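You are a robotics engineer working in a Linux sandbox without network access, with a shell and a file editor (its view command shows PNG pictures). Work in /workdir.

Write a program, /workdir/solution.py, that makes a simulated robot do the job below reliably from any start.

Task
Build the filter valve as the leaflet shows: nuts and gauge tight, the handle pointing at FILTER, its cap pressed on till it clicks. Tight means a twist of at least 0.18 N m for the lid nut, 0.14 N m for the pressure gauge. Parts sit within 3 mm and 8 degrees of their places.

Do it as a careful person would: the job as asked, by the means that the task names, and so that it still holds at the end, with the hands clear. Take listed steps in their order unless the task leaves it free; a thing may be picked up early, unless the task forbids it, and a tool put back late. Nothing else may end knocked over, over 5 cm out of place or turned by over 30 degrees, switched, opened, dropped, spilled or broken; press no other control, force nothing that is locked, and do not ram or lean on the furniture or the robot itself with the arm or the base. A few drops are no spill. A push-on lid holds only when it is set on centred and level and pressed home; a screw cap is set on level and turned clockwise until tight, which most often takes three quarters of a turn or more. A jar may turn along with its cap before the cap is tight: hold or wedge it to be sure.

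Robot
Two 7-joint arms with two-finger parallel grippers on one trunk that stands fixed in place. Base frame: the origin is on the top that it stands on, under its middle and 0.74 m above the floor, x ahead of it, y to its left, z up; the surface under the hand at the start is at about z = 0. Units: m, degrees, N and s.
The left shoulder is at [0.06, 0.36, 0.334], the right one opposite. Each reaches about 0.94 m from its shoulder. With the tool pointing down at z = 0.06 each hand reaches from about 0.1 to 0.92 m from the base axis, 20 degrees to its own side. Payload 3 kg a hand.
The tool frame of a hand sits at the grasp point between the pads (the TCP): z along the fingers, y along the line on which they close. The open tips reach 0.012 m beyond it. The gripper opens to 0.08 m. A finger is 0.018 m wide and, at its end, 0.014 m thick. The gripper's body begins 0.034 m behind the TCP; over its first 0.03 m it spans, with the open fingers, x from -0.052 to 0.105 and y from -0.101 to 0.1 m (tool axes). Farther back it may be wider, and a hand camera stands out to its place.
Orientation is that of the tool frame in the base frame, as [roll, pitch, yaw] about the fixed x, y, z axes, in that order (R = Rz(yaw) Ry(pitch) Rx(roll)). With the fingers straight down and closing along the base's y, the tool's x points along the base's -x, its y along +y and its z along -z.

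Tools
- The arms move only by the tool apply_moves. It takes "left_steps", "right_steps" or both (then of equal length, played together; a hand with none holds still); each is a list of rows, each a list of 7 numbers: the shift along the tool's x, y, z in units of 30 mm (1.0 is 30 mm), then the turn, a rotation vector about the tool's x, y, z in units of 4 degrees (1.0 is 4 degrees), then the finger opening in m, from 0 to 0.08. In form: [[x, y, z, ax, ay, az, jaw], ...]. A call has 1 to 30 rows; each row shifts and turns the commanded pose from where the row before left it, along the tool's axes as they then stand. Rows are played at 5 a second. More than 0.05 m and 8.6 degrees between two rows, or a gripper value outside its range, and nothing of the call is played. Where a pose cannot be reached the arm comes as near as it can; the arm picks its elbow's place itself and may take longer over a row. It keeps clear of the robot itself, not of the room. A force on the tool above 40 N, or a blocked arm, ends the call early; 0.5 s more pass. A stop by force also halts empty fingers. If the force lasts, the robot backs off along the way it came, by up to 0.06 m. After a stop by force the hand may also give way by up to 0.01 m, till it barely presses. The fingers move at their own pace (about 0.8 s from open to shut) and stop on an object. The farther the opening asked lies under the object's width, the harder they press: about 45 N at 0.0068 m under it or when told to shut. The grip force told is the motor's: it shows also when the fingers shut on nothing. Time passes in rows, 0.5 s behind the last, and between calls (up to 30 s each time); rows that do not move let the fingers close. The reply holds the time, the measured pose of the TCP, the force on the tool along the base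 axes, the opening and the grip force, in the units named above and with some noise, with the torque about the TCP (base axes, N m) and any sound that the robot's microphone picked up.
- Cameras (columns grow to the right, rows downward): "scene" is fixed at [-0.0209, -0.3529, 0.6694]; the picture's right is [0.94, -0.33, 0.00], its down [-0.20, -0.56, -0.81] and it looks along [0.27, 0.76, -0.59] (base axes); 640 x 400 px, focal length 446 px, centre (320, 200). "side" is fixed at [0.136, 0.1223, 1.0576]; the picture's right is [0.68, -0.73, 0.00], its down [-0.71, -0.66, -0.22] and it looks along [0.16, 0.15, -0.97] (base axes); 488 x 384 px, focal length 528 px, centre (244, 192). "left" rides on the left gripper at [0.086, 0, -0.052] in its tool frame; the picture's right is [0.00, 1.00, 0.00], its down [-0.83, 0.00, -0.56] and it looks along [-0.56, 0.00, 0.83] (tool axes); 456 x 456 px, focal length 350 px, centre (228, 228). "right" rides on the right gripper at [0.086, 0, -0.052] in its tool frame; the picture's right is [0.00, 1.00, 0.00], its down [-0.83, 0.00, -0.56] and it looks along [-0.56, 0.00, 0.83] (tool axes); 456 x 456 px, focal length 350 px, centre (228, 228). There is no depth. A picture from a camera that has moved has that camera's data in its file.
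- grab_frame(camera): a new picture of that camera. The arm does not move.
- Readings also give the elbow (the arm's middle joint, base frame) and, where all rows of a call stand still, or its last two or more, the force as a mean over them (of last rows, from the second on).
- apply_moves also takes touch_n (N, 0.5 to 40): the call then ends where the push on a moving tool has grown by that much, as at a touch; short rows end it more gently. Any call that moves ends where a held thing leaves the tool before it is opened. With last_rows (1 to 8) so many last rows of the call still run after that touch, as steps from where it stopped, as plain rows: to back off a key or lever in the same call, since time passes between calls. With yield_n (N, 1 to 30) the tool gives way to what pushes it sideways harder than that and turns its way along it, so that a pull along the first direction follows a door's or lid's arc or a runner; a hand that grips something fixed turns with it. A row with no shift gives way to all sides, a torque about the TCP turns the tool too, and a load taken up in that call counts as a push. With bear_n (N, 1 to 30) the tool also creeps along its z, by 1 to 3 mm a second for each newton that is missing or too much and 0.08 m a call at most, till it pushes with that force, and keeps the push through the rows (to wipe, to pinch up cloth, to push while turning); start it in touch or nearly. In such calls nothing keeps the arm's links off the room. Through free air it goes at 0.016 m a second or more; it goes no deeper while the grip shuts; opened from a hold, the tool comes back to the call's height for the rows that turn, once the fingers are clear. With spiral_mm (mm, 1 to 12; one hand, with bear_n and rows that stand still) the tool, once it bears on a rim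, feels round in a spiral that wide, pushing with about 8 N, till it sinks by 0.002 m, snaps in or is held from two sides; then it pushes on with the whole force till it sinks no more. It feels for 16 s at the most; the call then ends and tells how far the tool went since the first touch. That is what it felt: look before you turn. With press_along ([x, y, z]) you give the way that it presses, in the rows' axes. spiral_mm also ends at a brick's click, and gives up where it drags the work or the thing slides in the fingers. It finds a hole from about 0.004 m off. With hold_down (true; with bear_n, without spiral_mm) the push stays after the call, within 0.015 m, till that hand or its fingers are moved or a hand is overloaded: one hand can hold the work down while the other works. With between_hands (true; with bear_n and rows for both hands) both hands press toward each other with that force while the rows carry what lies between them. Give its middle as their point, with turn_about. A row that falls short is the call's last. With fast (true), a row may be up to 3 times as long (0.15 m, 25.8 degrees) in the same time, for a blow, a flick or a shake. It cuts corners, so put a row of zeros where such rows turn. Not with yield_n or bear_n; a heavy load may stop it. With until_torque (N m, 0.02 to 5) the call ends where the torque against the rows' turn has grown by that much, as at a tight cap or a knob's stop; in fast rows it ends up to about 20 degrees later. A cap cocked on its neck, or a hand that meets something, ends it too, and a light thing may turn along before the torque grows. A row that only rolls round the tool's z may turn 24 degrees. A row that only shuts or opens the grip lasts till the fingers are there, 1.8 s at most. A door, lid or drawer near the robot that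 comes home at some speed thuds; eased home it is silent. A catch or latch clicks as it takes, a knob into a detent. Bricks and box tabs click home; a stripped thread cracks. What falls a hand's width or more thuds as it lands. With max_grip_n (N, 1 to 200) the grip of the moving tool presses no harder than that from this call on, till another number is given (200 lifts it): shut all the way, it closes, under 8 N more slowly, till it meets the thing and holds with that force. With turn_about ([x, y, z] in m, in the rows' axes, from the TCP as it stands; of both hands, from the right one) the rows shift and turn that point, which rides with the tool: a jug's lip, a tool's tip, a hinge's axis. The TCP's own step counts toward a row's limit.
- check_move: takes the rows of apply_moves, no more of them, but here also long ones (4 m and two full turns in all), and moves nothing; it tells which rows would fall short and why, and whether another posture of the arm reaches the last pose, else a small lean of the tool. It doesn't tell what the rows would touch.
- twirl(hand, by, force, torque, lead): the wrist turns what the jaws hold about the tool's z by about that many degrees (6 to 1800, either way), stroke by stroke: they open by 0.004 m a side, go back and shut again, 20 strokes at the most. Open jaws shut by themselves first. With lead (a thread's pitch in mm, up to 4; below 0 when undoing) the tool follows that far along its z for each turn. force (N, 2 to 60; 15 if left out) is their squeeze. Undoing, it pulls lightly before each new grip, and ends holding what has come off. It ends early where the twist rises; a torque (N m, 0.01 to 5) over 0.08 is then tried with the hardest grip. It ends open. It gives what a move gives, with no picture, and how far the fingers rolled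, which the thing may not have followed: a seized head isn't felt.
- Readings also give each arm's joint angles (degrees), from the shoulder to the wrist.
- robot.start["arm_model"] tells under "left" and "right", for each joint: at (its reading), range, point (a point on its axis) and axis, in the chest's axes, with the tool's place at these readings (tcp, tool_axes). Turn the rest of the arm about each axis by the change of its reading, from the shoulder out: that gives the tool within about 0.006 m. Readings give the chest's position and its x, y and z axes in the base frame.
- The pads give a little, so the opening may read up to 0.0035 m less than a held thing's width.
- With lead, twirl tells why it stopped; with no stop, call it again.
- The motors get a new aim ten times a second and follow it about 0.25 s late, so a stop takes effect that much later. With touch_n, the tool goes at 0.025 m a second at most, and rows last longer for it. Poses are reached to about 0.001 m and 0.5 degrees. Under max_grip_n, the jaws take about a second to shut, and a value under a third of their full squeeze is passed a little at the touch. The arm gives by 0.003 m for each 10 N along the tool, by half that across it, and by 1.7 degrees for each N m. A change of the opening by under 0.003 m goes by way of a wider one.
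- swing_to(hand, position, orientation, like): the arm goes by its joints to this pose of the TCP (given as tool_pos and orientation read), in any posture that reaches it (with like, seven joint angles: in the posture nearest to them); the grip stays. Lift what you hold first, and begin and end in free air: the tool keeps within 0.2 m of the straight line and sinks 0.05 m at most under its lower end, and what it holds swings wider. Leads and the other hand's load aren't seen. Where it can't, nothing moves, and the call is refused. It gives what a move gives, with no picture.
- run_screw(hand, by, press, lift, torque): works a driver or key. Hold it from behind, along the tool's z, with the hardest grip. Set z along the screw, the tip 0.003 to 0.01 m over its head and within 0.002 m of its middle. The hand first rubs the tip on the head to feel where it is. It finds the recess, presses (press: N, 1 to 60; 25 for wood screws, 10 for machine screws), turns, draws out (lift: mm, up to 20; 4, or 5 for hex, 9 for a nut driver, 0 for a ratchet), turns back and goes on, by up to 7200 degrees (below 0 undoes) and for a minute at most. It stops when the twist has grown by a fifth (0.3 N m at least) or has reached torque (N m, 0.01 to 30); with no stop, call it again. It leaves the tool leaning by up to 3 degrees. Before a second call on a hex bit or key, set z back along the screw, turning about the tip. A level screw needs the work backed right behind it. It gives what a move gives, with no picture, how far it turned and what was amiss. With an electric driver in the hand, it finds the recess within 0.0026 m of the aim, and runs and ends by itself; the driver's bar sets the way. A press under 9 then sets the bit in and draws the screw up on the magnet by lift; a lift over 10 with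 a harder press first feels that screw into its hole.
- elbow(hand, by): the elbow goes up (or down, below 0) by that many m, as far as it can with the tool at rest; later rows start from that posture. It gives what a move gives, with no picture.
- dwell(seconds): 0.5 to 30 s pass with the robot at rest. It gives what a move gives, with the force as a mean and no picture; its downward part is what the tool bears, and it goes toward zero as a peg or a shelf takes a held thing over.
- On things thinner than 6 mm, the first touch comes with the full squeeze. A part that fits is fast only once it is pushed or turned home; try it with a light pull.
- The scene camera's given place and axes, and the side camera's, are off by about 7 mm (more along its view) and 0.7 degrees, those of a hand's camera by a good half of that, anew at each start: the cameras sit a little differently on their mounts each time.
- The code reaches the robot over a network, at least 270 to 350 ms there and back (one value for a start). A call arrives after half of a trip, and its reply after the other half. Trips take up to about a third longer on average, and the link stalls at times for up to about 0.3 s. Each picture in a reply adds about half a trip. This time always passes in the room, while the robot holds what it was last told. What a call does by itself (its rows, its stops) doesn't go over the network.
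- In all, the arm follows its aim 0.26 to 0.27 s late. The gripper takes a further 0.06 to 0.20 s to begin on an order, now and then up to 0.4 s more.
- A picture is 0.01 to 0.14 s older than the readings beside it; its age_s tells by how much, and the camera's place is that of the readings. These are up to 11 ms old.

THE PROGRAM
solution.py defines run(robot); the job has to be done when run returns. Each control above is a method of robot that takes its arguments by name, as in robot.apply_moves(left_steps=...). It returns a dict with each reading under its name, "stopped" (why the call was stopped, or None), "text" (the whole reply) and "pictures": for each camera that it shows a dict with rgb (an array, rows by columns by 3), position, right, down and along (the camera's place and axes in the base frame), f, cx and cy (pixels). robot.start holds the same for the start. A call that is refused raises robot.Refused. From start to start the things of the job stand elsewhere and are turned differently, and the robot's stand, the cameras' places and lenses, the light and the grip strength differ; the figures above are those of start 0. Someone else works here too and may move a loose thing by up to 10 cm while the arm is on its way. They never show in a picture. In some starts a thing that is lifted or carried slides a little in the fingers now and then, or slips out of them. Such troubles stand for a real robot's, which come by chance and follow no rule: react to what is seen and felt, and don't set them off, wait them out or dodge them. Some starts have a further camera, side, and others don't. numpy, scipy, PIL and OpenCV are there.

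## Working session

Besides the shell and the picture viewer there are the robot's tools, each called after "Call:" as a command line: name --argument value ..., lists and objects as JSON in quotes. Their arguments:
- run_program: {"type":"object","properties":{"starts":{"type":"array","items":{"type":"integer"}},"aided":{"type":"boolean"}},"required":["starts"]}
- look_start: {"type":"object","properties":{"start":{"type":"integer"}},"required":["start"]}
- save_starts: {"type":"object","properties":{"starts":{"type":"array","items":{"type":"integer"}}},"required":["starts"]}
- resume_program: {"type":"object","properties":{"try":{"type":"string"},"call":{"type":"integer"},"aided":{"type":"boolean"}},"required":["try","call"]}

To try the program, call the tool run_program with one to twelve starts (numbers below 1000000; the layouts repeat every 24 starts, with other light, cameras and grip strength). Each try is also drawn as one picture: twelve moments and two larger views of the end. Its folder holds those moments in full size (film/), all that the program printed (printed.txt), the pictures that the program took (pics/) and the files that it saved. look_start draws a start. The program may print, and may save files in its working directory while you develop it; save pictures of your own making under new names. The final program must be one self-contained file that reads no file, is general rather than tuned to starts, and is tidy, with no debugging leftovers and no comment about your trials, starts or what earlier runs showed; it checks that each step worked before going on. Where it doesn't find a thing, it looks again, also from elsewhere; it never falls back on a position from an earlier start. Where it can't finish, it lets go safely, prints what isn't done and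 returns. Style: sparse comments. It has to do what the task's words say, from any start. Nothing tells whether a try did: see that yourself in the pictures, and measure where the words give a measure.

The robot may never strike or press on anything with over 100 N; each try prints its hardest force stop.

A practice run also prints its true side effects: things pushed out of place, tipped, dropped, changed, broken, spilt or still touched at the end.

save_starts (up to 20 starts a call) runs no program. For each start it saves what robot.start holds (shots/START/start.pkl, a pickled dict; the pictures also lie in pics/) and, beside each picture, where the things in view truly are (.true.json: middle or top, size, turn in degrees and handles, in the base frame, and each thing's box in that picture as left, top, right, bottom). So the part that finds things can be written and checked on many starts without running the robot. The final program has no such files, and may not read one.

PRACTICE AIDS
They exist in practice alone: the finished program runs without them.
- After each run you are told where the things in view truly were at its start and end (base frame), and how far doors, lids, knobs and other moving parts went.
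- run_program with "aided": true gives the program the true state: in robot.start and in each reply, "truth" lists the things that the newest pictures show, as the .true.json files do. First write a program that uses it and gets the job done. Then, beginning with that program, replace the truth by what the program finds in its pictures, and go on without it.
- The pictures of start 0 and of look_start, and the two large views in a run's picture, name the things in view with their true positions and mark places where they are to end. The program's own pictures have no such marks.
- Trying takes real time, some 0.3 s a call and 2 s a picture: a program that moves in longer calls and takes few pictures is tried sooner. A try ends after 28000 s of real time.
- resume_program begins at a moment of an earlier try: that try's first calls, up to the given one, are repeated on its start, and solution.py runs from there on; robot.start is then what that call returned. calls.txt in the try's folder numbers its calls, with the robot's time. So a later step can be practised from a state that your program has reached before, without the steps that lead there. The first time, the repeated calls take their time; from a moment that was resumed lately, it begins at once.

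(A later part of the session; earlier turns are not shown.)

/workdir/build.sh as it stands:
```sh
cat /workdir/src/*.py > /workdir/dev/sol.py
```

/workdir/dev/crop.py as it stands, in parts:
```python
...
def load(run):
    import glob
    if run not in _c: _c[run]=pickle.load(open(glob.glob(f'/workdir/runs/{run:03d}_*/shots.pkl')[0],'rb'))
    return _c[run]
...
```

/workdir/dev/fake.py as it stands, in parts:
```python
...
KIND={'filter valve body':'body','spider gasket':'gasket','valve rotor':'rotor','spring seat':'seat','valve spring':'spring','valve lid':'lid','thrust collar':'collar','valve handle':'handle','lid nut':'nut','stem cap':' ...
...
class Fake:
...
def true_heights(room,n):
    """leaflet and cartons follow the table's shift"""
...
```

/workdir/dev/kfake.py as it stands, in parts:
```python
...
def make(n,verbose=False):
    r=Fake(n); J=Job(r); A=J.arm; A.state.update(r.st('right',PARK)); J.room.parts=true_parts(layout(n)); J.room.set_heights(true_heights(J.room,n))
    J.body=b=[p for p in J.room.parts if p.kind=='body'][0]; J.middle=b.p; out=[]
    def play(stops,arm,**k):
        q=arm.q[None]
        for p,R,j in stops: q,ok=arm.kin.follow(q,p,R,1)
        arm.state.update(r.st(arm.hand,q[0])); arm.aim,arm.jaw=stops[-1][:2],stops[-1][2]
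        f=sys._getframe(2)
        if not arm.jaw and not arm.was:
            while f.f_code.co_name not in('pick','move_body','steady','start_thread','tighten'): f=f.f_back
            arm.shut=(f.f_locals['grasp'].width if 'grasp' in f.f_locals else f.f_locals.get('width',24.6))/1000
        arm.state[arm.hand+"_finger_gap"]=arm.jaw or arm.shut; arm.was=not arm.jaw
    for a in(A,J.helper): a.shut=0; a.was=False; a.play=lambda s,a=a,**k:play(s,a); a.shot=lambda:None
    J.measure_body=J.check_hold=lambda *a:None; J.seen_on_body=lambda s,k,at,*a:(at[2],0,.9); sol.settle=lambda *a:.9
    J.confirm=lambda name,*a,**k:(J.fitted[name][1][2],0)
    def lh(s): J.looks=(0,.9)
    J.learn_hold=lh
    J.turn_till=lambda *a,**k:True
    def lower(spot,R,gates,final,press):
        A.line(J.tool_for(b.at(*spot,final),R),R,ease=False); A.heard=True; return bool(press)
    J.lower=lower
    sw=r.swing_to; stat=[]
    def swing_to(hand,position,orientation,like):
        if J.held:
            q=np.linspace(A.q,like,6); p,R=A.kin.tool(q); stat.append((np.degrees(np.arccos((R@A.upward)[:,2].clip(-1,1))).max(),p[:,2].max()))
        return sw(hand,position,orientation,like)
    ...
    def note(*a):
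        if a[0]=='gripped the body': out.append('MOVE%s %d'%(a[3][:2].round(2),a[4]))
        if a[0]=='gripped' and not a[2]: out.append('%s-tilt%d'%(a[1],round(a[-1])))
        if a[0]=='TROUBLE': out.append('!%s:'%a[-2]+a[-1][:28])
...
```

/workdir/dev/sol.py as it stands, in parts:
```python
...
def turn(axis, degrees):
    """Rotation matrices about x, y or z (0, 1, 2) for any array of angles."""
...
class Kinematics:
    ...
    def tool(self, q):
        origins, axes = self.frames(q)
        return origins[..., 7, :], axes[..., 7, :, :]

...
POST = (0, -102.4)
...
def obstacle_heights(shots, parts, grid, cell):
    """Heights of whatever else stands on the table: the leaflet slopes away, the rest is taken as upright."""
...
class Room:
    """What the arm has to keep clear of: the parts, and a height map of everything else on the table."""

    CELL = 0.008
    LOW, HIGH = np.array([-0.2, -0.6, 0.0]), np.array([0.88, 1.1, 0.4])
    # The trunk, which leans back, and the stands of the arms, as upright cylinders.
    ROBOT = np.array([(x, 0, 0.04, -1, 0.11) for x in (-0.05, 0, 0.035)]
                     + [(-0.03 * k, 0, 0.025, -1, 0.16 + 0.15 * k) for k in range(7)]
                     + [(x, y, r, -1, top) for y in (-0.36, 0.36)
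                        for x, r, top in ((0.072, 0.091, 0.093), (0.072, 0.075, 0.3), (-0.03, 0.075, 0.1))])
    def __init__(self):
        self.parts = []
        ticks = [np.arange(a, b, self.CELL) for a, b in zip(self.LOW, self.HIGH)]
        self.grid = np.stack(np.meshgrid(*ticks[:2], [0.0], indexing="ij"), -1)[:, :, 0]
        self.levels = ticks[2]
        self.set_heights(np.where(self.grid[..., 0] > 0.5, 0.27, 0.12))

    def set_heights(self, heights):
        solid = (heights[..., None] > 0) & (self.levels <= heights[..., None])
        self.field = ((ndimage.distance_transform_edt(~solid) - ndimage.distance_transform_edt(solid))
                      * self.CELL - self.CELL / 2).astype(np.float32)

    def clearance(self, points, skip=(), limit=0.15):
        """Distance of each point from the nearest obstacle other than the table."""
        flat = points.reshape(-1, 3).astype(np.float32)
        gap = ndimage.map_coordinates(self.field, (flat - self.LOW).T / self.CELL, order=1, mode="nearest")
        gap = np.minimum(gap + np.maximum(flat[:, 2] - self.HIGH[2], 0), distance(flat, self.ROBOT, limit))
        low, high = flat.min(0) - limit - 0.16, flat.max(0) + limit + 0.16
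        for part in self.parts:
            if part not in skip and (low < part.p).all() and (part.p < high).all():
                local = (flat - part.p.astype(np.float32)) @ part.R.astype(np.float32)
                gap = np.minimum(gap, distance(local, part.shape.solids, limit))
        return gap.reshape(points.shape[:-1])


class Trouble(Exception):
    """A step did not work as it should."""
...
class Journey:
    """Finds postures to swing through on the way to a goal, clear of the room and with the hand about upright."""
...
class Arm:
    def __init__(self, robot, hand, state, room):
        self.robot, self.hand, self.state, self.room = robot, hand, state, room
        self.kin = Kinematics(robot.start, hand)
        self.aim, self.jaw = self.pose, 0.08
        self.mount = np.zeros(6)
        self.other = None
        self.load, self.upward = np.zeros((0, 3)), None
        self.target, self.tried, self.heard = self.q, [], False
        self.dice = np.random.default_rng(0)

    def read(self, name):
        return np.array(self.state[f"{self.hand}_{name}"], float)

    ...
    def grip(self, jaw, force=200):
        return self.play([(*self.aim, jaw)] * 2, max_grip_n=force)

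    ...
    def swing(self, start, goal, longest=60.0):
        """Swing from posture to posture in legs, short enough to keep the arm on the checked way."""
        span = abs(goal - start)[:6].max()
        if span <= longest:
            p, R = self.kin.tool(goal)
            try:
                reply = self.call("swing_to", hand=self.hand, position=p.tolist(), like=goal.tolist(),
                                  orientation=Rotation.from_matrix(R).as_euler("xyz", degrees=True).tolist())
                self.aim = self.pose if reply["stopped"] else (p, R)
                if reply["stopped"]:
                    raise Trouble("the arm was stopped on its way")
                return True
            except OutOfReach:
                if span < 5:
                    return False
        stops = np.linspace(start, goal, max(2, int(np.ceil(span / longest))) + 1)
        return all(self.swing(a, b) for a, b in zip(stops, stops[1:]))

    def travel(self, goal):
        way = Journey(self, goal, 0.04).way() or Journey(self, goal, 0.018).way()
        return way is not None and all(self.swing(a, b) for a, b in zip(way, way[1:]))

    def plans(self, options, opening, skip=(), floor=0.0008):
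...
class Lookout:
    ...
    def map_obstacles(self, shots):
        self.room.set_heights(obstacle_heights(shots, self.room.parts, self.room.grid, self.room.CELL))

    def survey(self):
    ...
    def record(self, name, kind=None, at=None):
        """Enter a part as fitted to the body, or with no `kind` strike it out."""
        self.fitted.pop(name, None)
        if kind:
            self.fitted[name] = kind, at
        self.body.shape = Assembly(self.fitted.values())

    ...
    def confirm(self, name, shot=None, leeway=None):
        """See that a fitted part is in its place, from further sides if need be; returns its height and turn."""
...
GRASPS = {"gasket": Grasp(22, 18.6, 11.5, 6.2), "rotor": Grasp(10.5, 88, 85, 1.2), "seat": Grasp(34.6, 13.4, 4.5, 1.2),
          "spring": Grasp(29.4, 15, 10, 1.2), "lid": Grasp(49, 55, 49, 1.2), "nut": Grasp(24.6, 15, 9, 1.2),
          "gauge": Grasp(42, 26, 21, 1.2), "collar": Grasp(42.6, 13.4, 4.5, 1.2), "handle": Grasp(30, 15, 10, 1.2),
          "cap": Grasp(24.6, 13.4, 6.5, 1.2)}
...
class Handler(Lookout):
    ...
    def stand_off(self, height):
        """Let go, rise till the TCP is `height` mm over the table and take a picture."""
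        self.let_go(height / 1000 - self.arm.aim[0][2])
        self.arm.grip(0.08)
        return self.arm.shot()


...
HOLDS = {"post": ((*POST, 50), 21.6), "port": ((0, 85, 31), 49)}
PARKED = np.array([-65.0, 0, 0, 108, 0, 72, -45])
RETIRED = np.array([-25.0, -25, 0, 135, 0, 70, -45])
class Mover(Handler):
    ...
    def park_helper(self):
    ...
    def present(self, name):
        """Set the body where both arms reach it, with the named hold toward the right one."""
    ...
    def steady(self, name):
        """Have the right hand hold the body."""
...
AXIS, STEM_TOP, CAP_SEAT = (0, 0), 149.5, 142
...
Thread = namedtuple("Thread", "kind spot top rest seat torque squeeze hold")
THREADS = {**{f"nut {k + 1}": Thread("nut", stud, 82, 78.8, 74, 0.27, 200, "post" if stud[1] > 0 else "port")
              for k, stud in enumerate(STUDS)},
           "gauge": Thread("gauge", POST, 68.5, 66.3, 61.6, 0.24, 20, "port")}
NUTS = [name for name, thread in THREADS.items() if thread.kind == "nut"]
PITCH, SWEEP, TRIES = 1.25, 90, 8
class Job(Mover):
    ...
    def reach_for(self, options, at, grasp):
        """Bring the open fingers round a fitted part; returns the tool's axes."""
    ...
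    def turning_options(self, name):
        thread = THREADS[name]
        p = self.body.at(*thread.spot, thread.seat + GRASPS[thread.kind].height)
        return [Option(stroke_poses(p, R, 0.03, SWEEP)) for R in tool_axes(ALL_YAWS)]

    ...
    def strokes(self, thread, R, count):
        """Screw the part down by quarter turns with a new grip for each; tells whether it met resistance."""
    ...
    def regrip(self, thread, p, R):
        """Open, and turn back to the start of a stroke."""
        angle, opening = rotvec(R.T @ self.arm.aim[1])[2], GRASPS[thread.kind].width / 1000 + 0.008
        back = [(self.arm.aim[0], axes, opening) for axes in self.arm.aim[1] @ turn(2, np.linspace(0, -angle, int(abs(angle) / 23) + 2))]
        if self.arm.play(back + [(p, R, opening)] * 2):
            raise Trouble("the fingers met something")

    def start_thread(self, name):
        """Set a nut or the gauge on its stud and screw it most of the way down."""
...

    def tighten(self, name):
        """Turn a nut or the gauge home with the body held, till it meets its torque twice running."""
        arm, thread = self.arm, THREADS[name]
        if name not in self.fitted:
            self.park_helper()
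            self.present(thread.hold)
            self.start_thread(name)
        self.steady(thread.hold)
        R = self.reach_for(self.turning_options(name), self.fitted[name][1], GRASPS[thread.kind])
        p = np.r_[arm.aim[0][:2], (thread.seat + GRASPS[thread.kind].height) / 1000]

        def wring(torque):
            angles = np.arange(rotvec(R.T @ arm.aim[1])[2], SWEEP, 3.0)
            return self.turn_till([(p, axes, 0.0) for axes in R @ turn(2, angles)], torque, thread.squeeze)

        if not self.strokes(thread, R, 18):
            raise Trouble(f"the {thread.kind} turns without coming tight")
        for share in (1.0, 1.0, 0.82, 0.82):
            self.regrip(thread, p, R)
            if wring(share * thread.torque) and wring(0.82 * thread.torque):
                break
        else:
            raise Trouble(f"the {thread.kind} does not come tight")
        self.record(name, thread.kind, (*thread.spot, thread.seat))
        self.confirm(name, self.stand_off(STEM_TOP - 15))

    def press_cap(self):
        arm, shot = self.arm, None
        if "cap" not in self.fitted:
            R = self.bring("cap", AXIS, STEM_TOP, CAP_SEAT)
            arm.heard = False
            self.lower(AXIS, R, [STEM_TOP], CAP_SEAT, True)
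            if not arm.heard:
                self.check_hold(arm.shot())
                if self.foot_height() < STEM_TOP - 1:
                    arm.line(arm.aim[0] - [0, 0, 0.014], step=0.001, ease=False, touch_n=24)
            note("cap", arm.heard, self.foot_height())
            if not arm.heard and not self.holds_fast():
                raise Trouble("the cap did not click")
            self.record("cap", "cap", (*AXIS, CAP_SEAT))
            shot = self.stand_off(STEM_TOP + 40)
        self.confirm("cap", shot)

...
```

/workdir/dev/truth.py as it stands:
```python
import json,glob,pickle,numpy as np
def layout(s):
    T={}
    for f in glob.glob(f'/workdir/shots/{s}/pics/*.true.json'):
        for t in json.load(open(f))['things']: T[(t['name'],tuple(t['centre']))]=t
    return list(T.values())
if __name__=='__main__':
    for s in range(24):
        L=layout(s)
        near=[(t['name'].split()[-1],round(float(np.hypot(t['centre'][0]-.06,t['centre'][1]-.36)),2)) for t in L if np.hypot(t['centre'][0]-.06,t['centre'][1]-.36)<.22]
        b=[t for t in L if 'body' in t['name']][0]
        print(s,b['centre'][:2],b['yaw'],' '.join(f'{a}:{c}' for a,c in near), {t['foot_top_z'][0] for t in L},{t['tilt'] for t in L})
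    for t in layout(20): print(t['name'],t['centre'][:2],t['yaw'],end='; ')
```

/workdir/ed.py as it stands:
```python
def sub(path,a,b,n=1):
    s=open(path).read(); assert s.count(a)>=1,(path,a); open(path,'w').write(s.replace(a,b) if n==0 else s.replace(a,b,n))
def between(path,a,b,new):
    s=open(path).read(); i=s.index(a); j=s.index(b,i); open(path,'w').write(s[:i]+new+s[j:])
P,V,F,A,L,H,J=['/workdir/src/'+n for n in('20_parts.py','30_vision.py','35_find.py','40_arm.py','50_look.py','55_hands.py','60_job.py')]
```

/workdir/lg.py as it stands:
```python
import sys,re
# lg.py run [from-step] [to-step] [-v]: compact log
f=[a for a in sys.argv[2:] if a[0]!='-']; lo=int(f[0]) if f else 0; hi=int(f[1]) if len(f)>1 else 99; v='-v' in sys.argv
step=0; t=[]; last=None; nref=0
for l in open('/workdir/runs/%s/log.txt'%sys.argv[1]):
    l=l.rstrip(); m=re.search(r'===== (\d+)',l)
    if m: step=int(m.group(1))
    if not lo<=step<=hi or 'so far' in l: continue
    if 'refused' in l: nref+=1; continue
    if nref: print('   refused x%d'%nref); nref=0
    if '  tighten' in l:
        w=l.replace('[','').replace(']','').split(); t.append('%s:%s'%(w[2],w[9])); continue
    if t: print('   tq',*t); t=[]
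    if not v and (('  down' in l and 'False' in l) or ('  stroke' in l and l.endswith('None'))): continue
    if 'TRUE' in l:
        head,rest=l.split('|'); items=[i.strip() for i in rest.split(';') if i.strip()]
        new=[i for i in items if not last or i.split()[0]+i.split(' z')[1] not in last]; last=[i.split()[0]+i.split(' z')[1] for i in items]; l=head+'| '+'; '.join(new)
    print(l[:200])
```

```bash
cd /workdir; ls runs | tail -30; ls runs/029_start47 runs/029_start32; cat dev/t40.py; cat shm.py; cat sp.py
```

```text
015_start14
016_start14
017_start14
018_start14
019_start14
020_start14
021_start1
021_start12
021_start20
021_start23
021_start6
021_start8
022_start14
022_start2
022_start5
022_start8
023_start2
024_start2
025_start21
025_start4
026_start21
026_start28
026_start45
026_start52
027_start8
028_start8
029_start25
029_start32
029_start41
029_start47
runs/029_start32:
calls.txt
ck_0.pkl
ck_end.pkl
film
film.png
log.txt
pics
printed.txt
shots.pkl
solution.py
spy.txt

runs/029_start47:
calls.txt
ck_0.pkl
ck_1.pkl
ck_10.pkl
ck_11.pkl
ck_12.pkl
ck_13.pkl
ck_14.pkl
ck_15.pkl
ck_16.pkl
ck_17.pkl
ck_18.pkl
ck_19.pkl
ck_2.pkl
ck_20.pkl
ck_21.pkl
ck_3.pkl
ck_4.pkl
ck_5.pkl
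ck_6.pkl
ck_7.pkl
ck_8.pkl
ck_9.pkl
film
film.png
log.txt
pics
printed.txt
shots.pkl
solution.py
spy.txt
from kfake import *
np.set_printoptions(precision=3,suppress=True,linewidth=200)
def draw(J,title):
    s=700; im=np.full((int(.75*s),int(1.3*s),3),255,np.uint8)
    px=lambda x,y:(int((1.0-y)*s),int((.75-x)*s))
    G=J.room.grid; 
    m=J.room.field[:,:,0]<0
    for x,y in G[m][:,:2]: cv2.circle(im,px(x,y),3,(200,200,200),-1)
    for x,y,r,*_ in Room.ROBOT: cv2.circle(im,px(x,y),int(r*s),(150,150,150),-1)
    for p in J.room.parts:
        for x,y,r,*_ in p.cylinders(): cv2.circle(im,px(x,y),int(r*s),(0,0,0),1)
        cv2.putText(im,p.kind[:3],px(*p.p[:2]),0,.4,(0,0,255),1)
    cv2.putText(im,title,(5,20),0,.6,(255,0,0),2)
    return im
if __name__=='__main__':
    ims=[]
    for n in map(int,sys.argv[1:]):
        r,J,out,stat=make(n); ims.append(draw(J,str(n)))
    cv2.imwrite('/workdir/v.png',cv2.resize(np.vstack([np.hstack(ims[i:i+2]) for i in range(0,len(ims),2)]),None,fx=.8,fy=.8,interpolation=cv2.INTER_AREA))
import sys, cv2, numpy as np, pickle
# shm.py rundir out cols scale idx...
S=pickle.load(open(sys.argv[1]+'/shots.pkl','rb'))
out,cols,sc=sys.argv[2],int(sys.argv[3]),float(sys.argv[4])
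idx=[int(a) for a in sys.argv[5:]] or range(len(S))
ims=[]
for k in idx:
    im=np.ascontiguousarray(S[k]['rgb'][:,:,::-1])
    im=(255*(im/255.)**0.7).astype(np.uint8)
    im=cv2.resize(im,None,fx=sc,fy=sc,interpolation=cv2.INTER_CUBIC if sc>1 else cv2.INTER_AREA)
    cv2.putText(im,f"{k} {S[k]['tag']}",(4,14),0,.45,(0,255,255),1)
    ims.append(im)
H=max(i.shape[0] for i in ims);W=max(i.shape[1] for i in ims)
rows=(len(ims)+cols-1)//cols
M=np.zeros((H*rows,W*cols,3),np.uint8)
for k,i in enumerate(ims): M[k//cols*H:k//cols*H+i.shape[0],k%cols*W:k%cols*W+i.shape[1]]=i
cv2.imwrite(out,M)
import sys,re,ast
run,lo,hi=sys.argv[1],int(sys.argv[2]),int(sys.argv[3]); hand=sys.argv[4] if len(sys.argv)>4 else 'left'; n=0
for l in open('/workdir/runs/%s/spy.txt'%run):
    m=re.match(r'(\d+) (\w+) ([\d.]+)s (\{.*?\}) (\{.*\})',l)
    if not m:
        if lo<=n<=hi and l.startswith('REF'):
            k=ast.literal_eval(l[l.index('{'):]); print('   REF',k['hand'],[round(x,3) for x in k['position']],[round(x) for x in k['like']])
        continue
    n=int(m.group(1))
    if lo<=n<=hi:
        a=ast.literal_eval(m.group(4)); r=ast.literal_eval(m.group(5))
        print(n,m.group(2)[:5],*['%s=%s'%(k[:5],v) for k,v in a.items()],'|',r.get('clock',''),r.get('left_tool_pos',''),r.get('left_orientation',''),r.get('left_ft_force',''),r.get('left_finger_gap',''),[round(x) for x in r.get('left_joint angles',[])],(r['stopped'] or '')[:90],*[k+str(v) for k,v in r.items() if k.startswith(('heard','the ','row'))])
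```

View /workdir/start0/pics/000_scene.png

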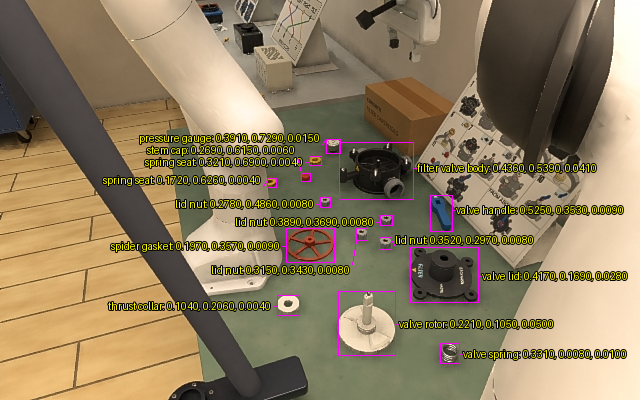

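```bash
cd /workdir; sh build.sh; cat > dev/t47.py <<'E'
import pickle,glob,sys
from fake import *
ims=[]
for run in ['029_start47','029_start25','029_start32','029_start41']:
    J=pickle.load(open(f'/workdir/runs/{run}/ck_0.pkl','rb'))[0]
    n=int(run.split('start')[1])%24
    H=true_heights(J.room,n); 
    L=layout(n); print(run,[(t['name'],t['centre']) for t in L if t['name'] not in KIND])
    f=J.room.field; h=(f<0).sum(2)*.008
    X=J.room.grid[:,0,0]; Y=J.room.grid[0,:,1]
    top=np.where((h>=.26).any(0),X[(h>=.26).argmax(0)],.88)
    print(np.round(top[::5],2)); print(np.percentile(top[(Y>-.2)&(Y<.8)],[10,25,50,75]))
    ims.append(cv2.resize((h[::-1,::-1]/.28*255).astype(np.uint8),None,fx=2.5,fy=2.5,interpolation=0))
cv2.imwrite('/workdir/v.png',np.vstack([np.hstack(ims[:2]),np.hstack(ims[2:])]))
E
cd dev; python t47.py; grep -n "stopped': '" ../runs/029_start47/spy.txt | grep -v "touch\|torque" | cut -c1-330 | head -20
```

```text
029_start47 [('carton of filter cartridges', [0.555, 0.31, 0.06])]
[0.47 0.56 0.57 0.55 0.65 0.65 0.76 0.66 0.65 0.65 0.65 0.65 0.65 0.65
 0.65 0.65 0.65 0.65 0.86 0.86 0.66 0.66 0.66 0.65 0.65 0.65 0.64 0.86
 0.86 0.86 0.86 0.38 0.38 0.38 0.38 0.38 0.38 0.38 0.38 0.38 0.38 0.38
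 0.38]
[0.376 0.648 0.648 0.656]
029_start25 [('carton of backwash hose', [0.605, -0.05, 0.04])]
[0.38 0.38 0.38 0.38 0.7  0.7  0.7  0.7  0.85 0.85 0.69 0.69 0.69 0.7
 0.7  0.7  0.7  0.7  0.88 0.88 0.7  0.7  0.7  0.7  0.7  0.7  0.7  0.7
 0.7  0.7  0.86 0.81 0.7  0.7  0.7  0.7  0.7  0.7  0.7  0.7  0.72 0.7
 0.68]
[0.696 0.696 0.696 0.704]
029_start32 [('carton of backwash hose', [0.655, -0.05, 0.04])]
[0.38 0.38 0.38 0.38 0.75 0.75 0.75 0.75 0.85 0.85 0.74 0.74 0.74 0.74
 0.74 0.74 0.75 0.75 0.75 0.88 0.74 0.74 0.74 0.74 0.74 0.74 0.74 0.74
 0.74 0.74 0.86 0.81 0.76 0.75 0.75 0.75 0.75 0.74 0.74 0.76 0.78 0.77
 0.38]
[0.744 0.744 0.744 0.752]
029_start41 [('carton of backwash hose', [0.655, -0.05, 0.04])]
[0.38 0.38 0.38 0.38 0.75 0.75 0.75 0.75 0.85 0.85 0.74 0.74 0.74 0.74
 0.74 0.74 0.75 0.75 0.75 0.88 0.75 0.75 0.75 0.75 0.75 0.75 0.75 0.75
 0.75 0.75 0.75 0.81 0.76 0.75 0.75 0.75 0.75 0.74 0.74 0.74 0.72 0.38
 0.38]
[0.744 0.752 0.752 0.752]
245:240 swing_to 1.6s {'hand': 'left'} {'stopped': 'stopped (left hand): the force on the tool passed its limit at 40 N (the readings are from after the stop); the commanded pose is now the measured one', 'clock': 493.4, 'left_tool_pos': [0.6495, 0.4637, 0.3608], 'left_orientation': [138.8, -3.0, 115.6], 'left_ft_force': [-0.2, 
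248:243 swing_to 2.0s {'hand': 'left'} {'stopped': 'stopped (left hand): the force on the tool passed its limit at 40 N (the readings are from after the stop); the commanded pose is now the measured one', 'clock': 499.3, 'left_tool_pos': [0.6494, 0.4716, 0.3581], 'left_orientation': [139.2, -3.0, 117.8], 'left_ft_force': [-2.2, 
251:246 swing_to 2.8s {'hand': 'left'} {'stopped': 'stopped (left hand): the force on the tool passed its limit at 40 N (the readings are from after the stop); the commanded pose is now the measured one', 'clock': 504.8, 'left_tool_pos': [0.6499, 0.4754, 0.3584], 'left_orientation': [139.2, -2.1, 119.9], 'left_ft_force': [0.3, -
254:249 swing_to 3.2s {'hand': 'left'} {'stopped': 'stopped (left hand): the force on the tool passed its limit at 40 N (the readings are from after the stop); the commanded pose is now the measured one', 'clock': 513.5, 'left_tool_pos': [0.6487, 0.4678, 0.3583], 'left_orientation': [140.0, -1.8, 119.0], 'left_ft_force': [0.7, 0
258:253 swing_to 1.9s {'hand': 'left'} {'stopped': 'stopped (left hand): the force on the tool passed its limit at 40 N (the readings are from after the stop); the commanded pose is now the measured one', 'clock': 523.9, 'left_tool_pos': [0.6099, 0.5324, 0.3296], 'left_orientation': [-172.8, 8.5, -109.1], 'left_ft_force': [-0.2,
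261:256 swing_to 1.3s {'hand': 'left'} {'stopped': 'stopped (left hand): the force on the tool passed its limit at 40 N (the readings are from after the stop); the commanded pose is now the measured one', 'clock': 528.8, 'left_tool_pos': [0.6095, 0.4965, 0.3288], 'left_orientation': [-173.5, 6.1, -111.1], 'left_ft_force': [-0.8,
451:445 swing_to 1.7s {'hand': 'left'} {'stopped': 'stopped (left hand): the force on the tool passed its limit at 60 N (the readings are from after the stop); the commanded pose is now the measured one', 'clock': 967.3, 'left_tool_pos': [0.5994, 0.2876, 0.3921], 'left_orientation': [-179.7, 2.5, 103.7], 'left_ft_force': [-5.8, 
454:448 swing_to 1.6s {'hand': 'left'} {'stopped': 'stopped (left hand): the force on the tool passed its limit at 40 N (the readings are from after the stop); the commanded pose is now the measured one', 'clock': 972.1, 'left_tool_pos': [0.5992, 0.2884, 0.4137], 'left_orientation': [-179.3, 2.4, 104.1], 'left_ft_force': [-4.2, 
457:451 swing_to 2.9s {'hand': 'left'} {'stopped': 'stopped (left hand): the force on the tool passed its limit at 40 N (the readings are from after the stop); the commanded pose is now the measured one', 'clock': 980.1, 'left_tool_pos': [0.5991, 0.2904, 0.4133], 'left_orientation': [-179.2, 2.1, 104.0], 'left_ft_force': [-4.5, 
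501:494 swing_to 1.9s {'hand': 'left'} {'stopped': 'stopped (left hand): the force on the tool passed its limit at 40 N (the readings are from after the stop); the commanded pose is now the measured one', 'clock': 1101.7, 'left_tool_pos': [0.5964, 0.0261, 0.4175], 'left_orientation': [-176.5, -1.8, 87.9], 'left_ft_force': [-1.8,
574:567 swing_to 2.0s {'hand': 'right'} {'stopped': 'stopped (right hand): the force on the tool passed its limit at 40 N (the readings are from after the stop); the commanded pose is now the measured one', 'clock': 1278.8, 'left_tool_pos': [0.4388, 0.5374, 0.3946], 'left_orientation': [-179.9, -0.1, 160.0], 'left_ft_force': [-0
579:572 swing_to 1.5s {'hand': 'right'} {'stopped': 'stopped (right hand): the force on the tool passed its limit at 40 N (the readings are from after the stop); the commanded pose is now the measured one', 'clock': 1290.9, 'left_tool_pos': [0.4388, 0.5376, 0.3944], 'left_orientation': [-179.9, -0.1, 160.0], 'left_ft_force': [0.
583:576 swing_to 1.4s {'hand': 'right'} {'stopped': 'stopped (right hand): the force on the tool passed its limit at 40 N (the readings are from after the stop); the commanded pose is now the measured one', 'clock': 1298.9, 'left_tool_pos': [0.439, 0.537, 0.3944], 'left_orientation': [-179.9, -0.1, 159.9], 'left_ft_force': [-0.2
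588:581 swing_to 2.1s {'hand': 'right'} {'stopped': 'stopped (right hand): the force on the tool passed its limit at 40 N (the readings are from after the stop); the commanded pose is now the measured one', 'clock': 1308.8, 'left_tool_pos': [0.4389, 0.5373, 0.3938], 'left_orientation': [-179.9, -0.2, 159.9], 'left_ft_force': [0.
593:586 swing_to 1.7s {'hand': 'right'} {'stopped': 'stopped (right hand): the force on the tool passed its limit at 40 N (the readings are from after the stop); the commanded pose is now the measured one', 'clock': 1320.1, 'left_tool_pos': [0.4392, 0.5363, 0.394], 'left_orientation': [180.0, -0.2, 160.0], 'left_ft_force': [0.6,
720:713 swing_to 0.9s {'hand': 'right'} {'stopped': 'stopped (right hand): the force on the tool passed its limit at 65 N (the readings are from after the stop); the commanded pose is now the measured one', 'clock': 1635.1, 'left_tool_pos': [0.4393, 0.5364, 0.3949], 'left_orientation': [179.8, 0.0, 160.1], 'left_ft_force': [1.0,
```

View /workdir/v.png

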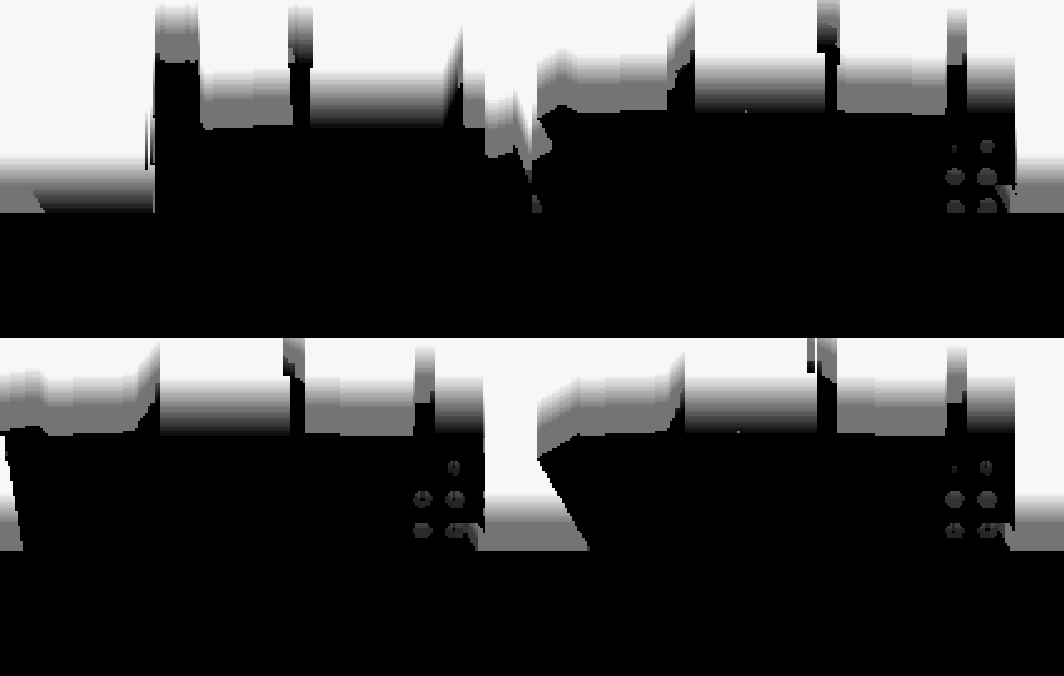

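```bash
cd /workdir; python lg.py 029_start47 12 17 | grep -v "hold\|located\|slid\|body " | cut -c1-150 | head -120
```

```text
#546/60 ===== 12 tightening nut 4 1231.1
#567/62 TROUBLE tighten nut 4 the arm was stopped on its way
#572/62 TROUBLE tighten nut 4 the arm was stopped on its way
#576/62    >> the right wrist leant on something, up to 87 N
#576/62 TROUBLE tighten nut 4 the arm was stopped on its way
#577/62    >> the right wrist leant on something, up to 40 N
#578/62    >> the right wrist leant on something, up to 10 N
#579/62    >> the right wrist leant on something, up to 10 N
#581/62 TROUBLE tighten nut 4 the arm was stopped on its way
#586/62 TROUBLE tighten nut 4 the arm was stopped on its way
#599/62 steadied 22.1 [-1.0 -2.1 -0.1] [-29.3 41.2 57.7 152.0 -142.4 16.6 83.5]
#607/63   turned 30 0.1 [0.4 0.9 0.2] [0.1 -0.01 -0.03] 23.9 None
#609/63   turned 30 0.1 [0.2 0.1 1.0] [-0.01 -0.01 -0.01] 32.6 stopped in row 7 (left hand): the torque grew by the amount asked; the commanded pose i
#611/63   turned 30 0.27 [0.1 -1.4 -0.3] [0.02 0.09 0.04] 24.2 stopped in row 6 (left hand): the torque grew by the amount asked; the commanded pose i
#612/63   turned 27 0.221 [-0.1 -0.5 -0.2] [-0.06 0.02 0.07] 24.2 None
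#614/63   turned 30 0.27 [-0.8 0.5 0.7] [-0.08 0 -0.2] 24.8 stopped in row 3 (left hand): the torque grew by the amount asked; the commanded pose is n
#615/63   turned 30 0.221 [-0.7 0.5 1.9] [0 0.01 0.15] 24.2 None
#617/63   turned 30 0.221 [0 0.6 1.3] [0.11 0.05 -0.09] 24.9 stopped in row 3 (left hand): the torque grew by the amount asked; the commanded pose is 
#618/63   turned 30 0.221 [-0.5 0.8 0.4] [0.07 0.04 0.14] 24.8 None
#620/63   turned 30 0.221 [-1.2 0.3 -0.3] [0.06 -0.11 -0.06] 24.8 stopped in row 3 (left hand): the torque grew by the amount asked; the commanded pos
#621/63   turned 30 0.221 [-0.6 1.1 -0.2] [-0.08 -0.01 0.19] 24.7 None
#621/63 TROUBLE tighten nut 4 the nut does not come tight
#643/63 steadied 22.0 [0.2 0.1 0.2] [-30.6 42.1 58.3 152.6 -141.9 17.7 81.7]
#652/64   turned 30 0.1 [-0.7 -0.5 0.8] [0.04 0.17 -0.04] 24.5 stopped in row 3 (left hand): the torque grew by the amount asked; the commanded pose i
#654/64   turned 30 0.27 [-0.5 0.8 1.2] [-0.05 -0.03 -0.1] 24.7 stopped in row 3 (left hand): the torque grew by the amount asked; the commanded pose 
#655/64   turned 30 0.221 [0.9 -1.3 0] [0.1 -0.01 0.05] 24.7 None
#657/64   turned 30 0.27 [-1.3 0.3 1.5] [0.03 0.09 -0.07] 24.7 stopped in row 3 (left hand): the torque grew by the amount asked; the commanded pose i
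#658/64   turned 30 0.221 [-0.3 -0.7 1.0] [0.11 0.26 -0.02] 24.7 stopped in row 3 (left hand): the torque grew by the amount asked; the commanded pose
#662/65 seen nut at 73.6 for 74.0 0 0.783
#662/65 ===== 13 tightening nut 3 1509.5
#671/66   turned 30 0.1 [-0.2 -0.7 3.7] [-0.01 0.06 0] 23.9 None
#673/66   turned 30 0.1 [-2.1 1.3 5.5] [0.1 0.05 0.02] 24.8 stopped in row 6 (left hand): the torque grew by the amount asked; the commanded pose is n
#675/66   turned 30 0.27 [-1.1 0.3 3.7] [-0.09 -0.11 -0.12] 24.0 stopped in row 10 (left hand): the torque grew by the amount asked; the commanded pos
#676/66   turned 22 0.221 [4.3 1.4 0.4] [0.06 0.08 0.56] 23.8 None
#678/66   turned 30 0.27 [-2.8 -1.0 3.5] [0.07 0.03 -0.28] 23.9 stopped in row 7 (left hand): the torque grew by the amount asked; the commanded pose 
#679/66   turned 27 0.221 [-0.2 -2.0 0.3] [0.03 0.07 -0.2] 23.8 stopped in row 3 (left hand): the torque grew by the amount asked; the commanded pose 
#683/67 seen nut at 73.9 for 74.0 0 0.587
#683/67 ===== 14 tightening nut 2 1563.8
#713/69 TROUBLE tighten nut 2 the arm was stopped on its way
#727/69 steadied 49.2 [-0.1 0 1.3] [-34.5 56.0 57.6 150.9 -145.4 25.2 74.0]
#734/70   turned 30 0.1 [-2.9 0.4 0.6] [-0.07 0.02 0] 24.0 None
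#736/70   turned 30 0.1 [-1.1 0.9 1.5] [0.06 -0.12 0.06] 25.0 stopped in row 6 (left hand): the torque grew by the amount asked; the commanded pose is
#738/70   turned 30 0.27 [-0.8 0.3 0.3] [-0.02 0 -0.06] 24.7 stopped in row 5 (left hand): the torque grew by the amount asked; the commanded pose is 
#739/70   turned 28 0.221 [0.5 -0.7 1.2] [-0.09 0 0.26] 24.1 None
#741/70   turned 30 0.27 [-0.6 0.1 0.3] [0.07 0.1 -0.23] 24.7 stopped in row 3 (left hand): the torque grew by the amount asked; the commanded pose is
#742/70   turned 30 0.221 [0 0.8 -0.5] [0.12 0.11 -0.24] 24.7 stopped in row 4 (left hand): the torque grew by the amount asked; the commanded pose is
#746/71 seen nut at 74.0 for 74.0 0 0.749
#746/71 ===== 15 tightening nut 1 1715.6
#755/72   turned 30 0.1 [-1.5 -0.5 0.2] [0.03 0.08 0.05] 24.0 None
#757/72   turned 30 0.1 [1.3 0 -1.3] [-0.02 -0.04 -0.02] 24.7 stopped in row 6 (left hand): the torque grew by the amount asked; the commanded pose is
#759/72   turned 30 0.27 [0.7 0.3 0.5] [0.07 -0.04 -0.23] 24.6 stopped in row 6 (left hand): the torque grew by the amount asked; the commanded pose i
#760/72   turned 27 0.221 [3.0 1.0 0.7] [-0.04 -0.15 0.43] 23.8 None
#762/72   turned 30 0.27 [-1.5 -1.2 0.1] [-0.24 0.11 -0.16] 23.9 stopped in row 8 (left hand): the torque grew by the amount asked; the commanded pose
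#763/72   turned 26 0.221 [2.3 0.6 -0.4] [-0.06 0.11 0.32] 23.9 None
#765/72   turned 30 0.221 [-1.2 -1.1 -0.4] [-0.17 0.03 -0.24] 24.6 stopped in row 3 (left hand): the torque grew by the amount asked; the commanded po
#766/72   turned 30 0.221 [-2.1 -0.1 0.1] [0.18 -0.02 -0.24] 23.9 stopped in row 7 (left hand): the torque grew by the amount asked; the commanded pos
#770/73 seen nut at 74.0 for 74.0 0 0.56
#770/73 ===== 16 gauge 1781.4
#779/74 gripped gauge True 40.8 [39.8] [0 -0.3 0.6] tilt 0
#790/76   down 61.3 66.4 [-0.3 0.2] [-1.4 -0.8 0.5] True
#792/76   turned 30 0.1 [-1.0 -0.8 0.3] [-0.02 0.03 0] 41.2 None
#794/76   turned 30 0.1 [1.2 -0.7 -0.4] [-0.05 0.01 -0.08] 41.6 None
#796/76   turned 30 0.1 [-1.7 -0.1 -0.8] [0.02 0.03 -0.01] 41.3 None
#798/76   turned 30 0.1 [-0.4 1.2 0.7] [-0.01 -0.03 0.06] 41.4 stopped in row 30 (left hand): the torque grew by the amount asked; the commanded pose 
#802/77 seen gauge at 62.6 for 62.6 0 0.628
#802/77 ===== 17 tightening the gauge 1875.7
#809/78   turned 30 0.1 [-0.4 0.6 -0.8] [-0.01 0.02 -0.01] 41.6 stopped in row 3 (left hand): the torque grew by the amount asked; the commanded pose 
#811/78   turned 30 0.24 [-0.4 0.4 0.6] [-0.01 -0.01 -0.17] 41.3 stopped in row 4 (left hand): the torque grew by the amount asked; the commanded pose
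#812/78   turned 28 0.197 [-0.5 -0.5 0.1] [-0.03 0 0.25] 41.3 None
#814/78   turned 30 0.24 [-0.2 -0.1 -1.0] [0 -0.02 -0.16] 40.9 stopped in row 4 (left hand): the torque grew by the amount asked; the commanded pose i
#815/78   turned 29 0.197 [-0.5 -0.5 -0.4] [-0.04 0.03 -0.06] 40.9 stopped in row 3 (left hand): the torque grew by the amount asked; the commanded po
#819/79 seen gauge at 62.1 for 61.6 0 0.576
```

```bash
cd /workdir; cat runs/029_start47/printed.txt | tail -30
```

```text
(no output)
```

```bash
cd /workdir; cp -r src src_v29; cat > e.py <<'E'
from ed import *
sub(A,'''"""What the arm has to keep clear of: the parts, and a height map of everything else on the table."""''',
 '''"""What the arm has to keep clear of: the parts, a height map of all else on the table, and the wall behind."""''')
sub(A,'''        self.parts = []
        ticks''','''        self.parts, self.wall = [], 0.65
        ticks''')
sub(A,'''                      * self.CELL - self.CELL / 2).astype(np.float32)
''','''                      * self.CELL - self.CELL / 2).astype(np.float32)

    def find_wall(self, heights):
        """The leaflet leans on the wall, so that is where the heights top out."""
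        tops = self.grid[(heights > 0.26).argmax(0), 0, 0]
        if (tops > 0.55).any():
            self.wall = np.median(tops[tops > 0.55]) + 0.015
''')
sub(A,'''        low, high = flat.min(0) - limit - 0.16''','''        gap = np.minimum(gap, self.wall - flat[:, 0])
        low, high = flat.min(0) - limit - 0.16''')
sub(L,'''        self.room.set_heights(obstacle_heights(shots, self.room.parts, self.room.grid, self.room.CELL))
''','''        heights = obstacle_heights(shots, self.room.parts, self.room.grid, self.room.CELL)
        self.room.set_heights(heights)
        self.room.find_wall(heights)
''')
sub(A,'''        self.target, self.tried, self.heard = self.q, [], False
''','''        self.target, self.tried, self.heard = self.q, [], False
        self.berth = 0.04
''')
sub(A,'''                if reply["stopped"]:
                    raise''','''                if reply["stopped"]:
                    self.berth += 0.03
                    raise''')
sub(A,'''        way = Journey(self, goal, 0.04).way() or Journey(self, goal, 0.018).way()
        return way is not None and all(self.swing(a, b) for a, b in zip(way, way[1:]))
''','''        """Swing to a posture, giving the room a wider berth after each knock if there is such a way."""
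        for need in sorted({self.berth, 0.04, 0.018}, reverse=True):
            way = Journey(self, goal, need).way()
            if way:
                return all(self.swing(a, b) for a, b in zip(way, way[1:]))
        return False
''')
sub(J,'PARKED = np.array([-65.0, 0, 0, 108, 0, 72, -45])','PARKED = np.array([-65.0, -15, 0, 124, 0, 71, -45])')
sub(J,'Thread("nut", stud, 82, 78.8, 74, 0.27, 200,','Thread("nut", stud, 82, 78.8, 74, 0.24, 200,')
sub(J,'Thread("gauge", POST, 68.5, 66.3, 61.6, 0.24, 20, "port")','Thread("gauge", POST, 68.5, 66.3, 61.6, 0.2, 28, "port")')
between(J,'    def tighten(self, name):','    def press_cap','''    def wring(self, thread, p, R):
        """Turn on in small steps; tells whether the twist at rest has twice been over the thread's torque."""
        arm, twists = self.arm, []
        arm.grip(0.0, thread.squeeze)
        for axes in R @ turn(2, np.arange(5, SWEEP + 1, 5)):
            if arm.play([(p, axes, 0.0)]):
                raise Trouble("the turning hand was stopped")
            twists.append(arm.read("moment")[2])
            if sum(twist > thread.torque for twist in twists) == 2:
                break
        note("wrung", np.array(twists).round(2))
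        return sum(twist > thread.torque for twist in twists) == 2

    def tighten(self, name):
        """Turn a nut or the gauge home with the body held."""
        thread = THREADS[name]
        if name not in self.fitted:
            self.park_helper()
            self.present(thread.hold)
            self.start_thread(name)
        self.steady(thread.hold)
        R = self.reach_for(self.turning_options(name), self.fitted[name][1], GRASPS[thread.kind])
        p = np.r_[self.arm.aim[0][:2], (thread.seat + GRASPS[thread.kind].height) / 1000]
        for _ in range(4):
            if not self.strokes(thread, R, 18):
                raise Trouble(f"the {thread.kind} turns without coming tight")
            self.regrip(thread, p, R)
            if self.wring(thread, p, R):
                break
            self.regrip(thread, p, R)
        else:
            raise Trouble(f"the {thread.kind} does not come tight")
        self.record(name, thread.kind, (*thread.spot, thread.seat))
        self.confirm(name, self.stand_off(STEM_TOP - 15))

''')
sub('dev/kfake.py',"J.room.set_heights(true_heights(J.room,n))","H=true_heights(J.room,n); J.room.set_heights(H); J.room.find_wall(H)")
sub('dev/kfake.py',"    J.turn_till=","    J.wring=J.turn_till=")
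E
python e.py; sh build.sh; cd dev; python -c "
from fake import *
r=Fake(0); print(r.kin['right'].tool(PARKED), r.kin['left'].tool(RETIRED))
"; (OMP_NUM_THREADS=1 nohup python kfake.py 23 17 11 5 22 16 10 4 21 15 9 3 > k1.txt 2>&1 &) ; cd ..; grep -h "TRUTH\|TROUBLE\|dropped\|not seen\|no view" runs/029_start32/log.txt runs/029_start41/log.txt | cut -c1-200; grep TRUE runs/029_start47/log.txt | tail -1
```

```text
(array([ 0.26109891, -0.79125801,  0.40667224]), array([[-9.39692621e-01,  3.42020143e-01,  1.34319957e-16],
       [ 3.42020143e-01,  9.39692621e-01, -2.20102840e-16],
       [-1.90579942e-16, -1.90579942e-16, -1.00000000e+00]])) (array([0.43909192, 0.53677346, 0.39454817]), array([[-9.39692621e-01,  3.42020143e-01,  1.64517143e-16],
       [ 3.42020143e-01,  9.39692621e-01,  7.48408766e-17],
       [-1.18700769e-16,  1.18700769e-16, -1.00000000e+00]]))
#71/13 TROUBLE nut the arm was stopped on its way
#98/14 dropped nut 125 [0.232 -0.024 0.12] thud
#101/15 TRUTH nut {"centre": [0.285, 0.005, 0.012], "tilt": 90, "foot_top_z": [-0.004, 0.028]}
#133/19 TROUBLE cap the arm was stopped on its way
#143/20 TROUBLE gauge the arm was stopped on its way
#153/21 TROUBLE spring the spring has been moved
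#179/22 dropped rotor 60 [0.208 0.864 0.13] thud
#182/23 TRUTH rotor {"centre": [0.102, 0.901, 0.05], "tilt": 0, "foot_top_z": [0.0, 0.101]}
#198/27 TROUBLE seat the fingers met something
#201/27 TROUBLE collar no way for the arm to get there
#227/28 dropped handle 50 [0.424 -0.096 0.1] thud
#230/29 TRUTH handle {"centre": [0.339, -0.152, 0.009], "tilt": 0, "foot_top_z": [0.0, 0.018]}
#258/33 dropped lid 90 [0.376 0.144 0.12] thud
#261/34 TRUTH lid {"centre": [0.382, 0.145, 0.034], "tilt": 136, "foot_top_z": [-0.03, 0.099]}
#289/38 dropped gasket 120 [0.184 -0.096 0.13] thud
#294/39 TRUTH gasket {"centre": [0.118, 0.009, 0.009], "tilt": 0, "foot_top_z": [0.0, 0.017]}
#311/43 TROUBLE nut the fingers met something
#67/12 dropped nut 130 [0.376 -0.072 0.12] thud
#71/13 TRUTH nut {"centre": [0.387, -0.037, 0.008], "tilt": 0, "foot_top_z": [0.0, 0.016]}
#106/17 dropped cap 90 [0.232 0.768 0.08] thud
#109/18 TRUTH cap {"centre": [0.24, 0.761, 0.012], "tilt": 86, "foot_top_z": [-0.005, 0.029]}
#138/22 dropped gauge 130 [0.376 0.84 0.12] thud
#142/23 TRUTH gauge {"centre": [0.363, 0.835, 0.015], "tilt": 0, "foot_top_z": [0.0, 0.03]}
#179/28 dropped spring 60 [0.208 -0.072 0.15] thud
#182/29 TRUTH spring {"centre": [0.158, -0.019, 0.01], "tilt": 180, "foot_top_z": [0.0, 0.019]}
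#213/33 dropped rotor 110 [0.28 0.096 0.13] thud
#216/34 TRUTH rotor {"centre": [0.349, 0.152, 0.026], "tilt": 118, "foot_top_z": [-0.054, 0.106]}
#253/38 dropped lid 130 [0.28 5.55e-16 0.13] thud
#256/39 TRUTH lid {"centre": [0.32, -0.096, 0.04], "tilt": 132, "foot_top_z": [-0.026, 0.106]}
#288/43 dropped nut 90 [0.472 0.744 0.13] thud
#291/44 TRUTH nut {"centre": [0.547, 0.968, 0.012], "tilt": 90, "foot_top_z": [-0.005, 0.03]}
#291/44 no view
#291/44 no view
#291/44 no view
#317/46 dropped gasket 60 [0.472 0.768 0.11] thud
#320/47 TRUTH gasket {"centre": [0.516, 0.72, 0.009], "tilt": 0, "foot_top_z": [0.0, 0.017]}
#350/51 dropped seat 130 [0.16 0.672 0.13] thud
#353/52 TRUTH seat {"centre": [0.068, 0.723, 0.004], "tilt": 0, "foot_top_z": [0.0, 0.008]}
#945/95 TRUE body [248.3 -136.9] -146.0 | gasket [0 -0] z44-61 y-72 t0; rotor [0 -0] z49-150 y0 t0; seat [-1.0 0] z73-81 y-28 t0; seat [0 -0] z100-108 y105 t0; spring [-1.0 2.0] z81-100 y84 t0; lid [0 0] z60-116 y0 t0; collar [0 -0] z116-124 y-155 t0; handle [0 -1.0] z122-143 y0 t1; nut [-46.0 55.0] z74-90 y129 t0; nut [46.0 55.0] z74-90 y33 t0; nut [59.0 -41.0] z74-90 y-116 t0; nut [-59.0 -41.0] z74-90 y176 t0; cap [0 -0] z143-155 y90 t0; gauge [0 -102.0] z62-92 y-22 t0;
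```

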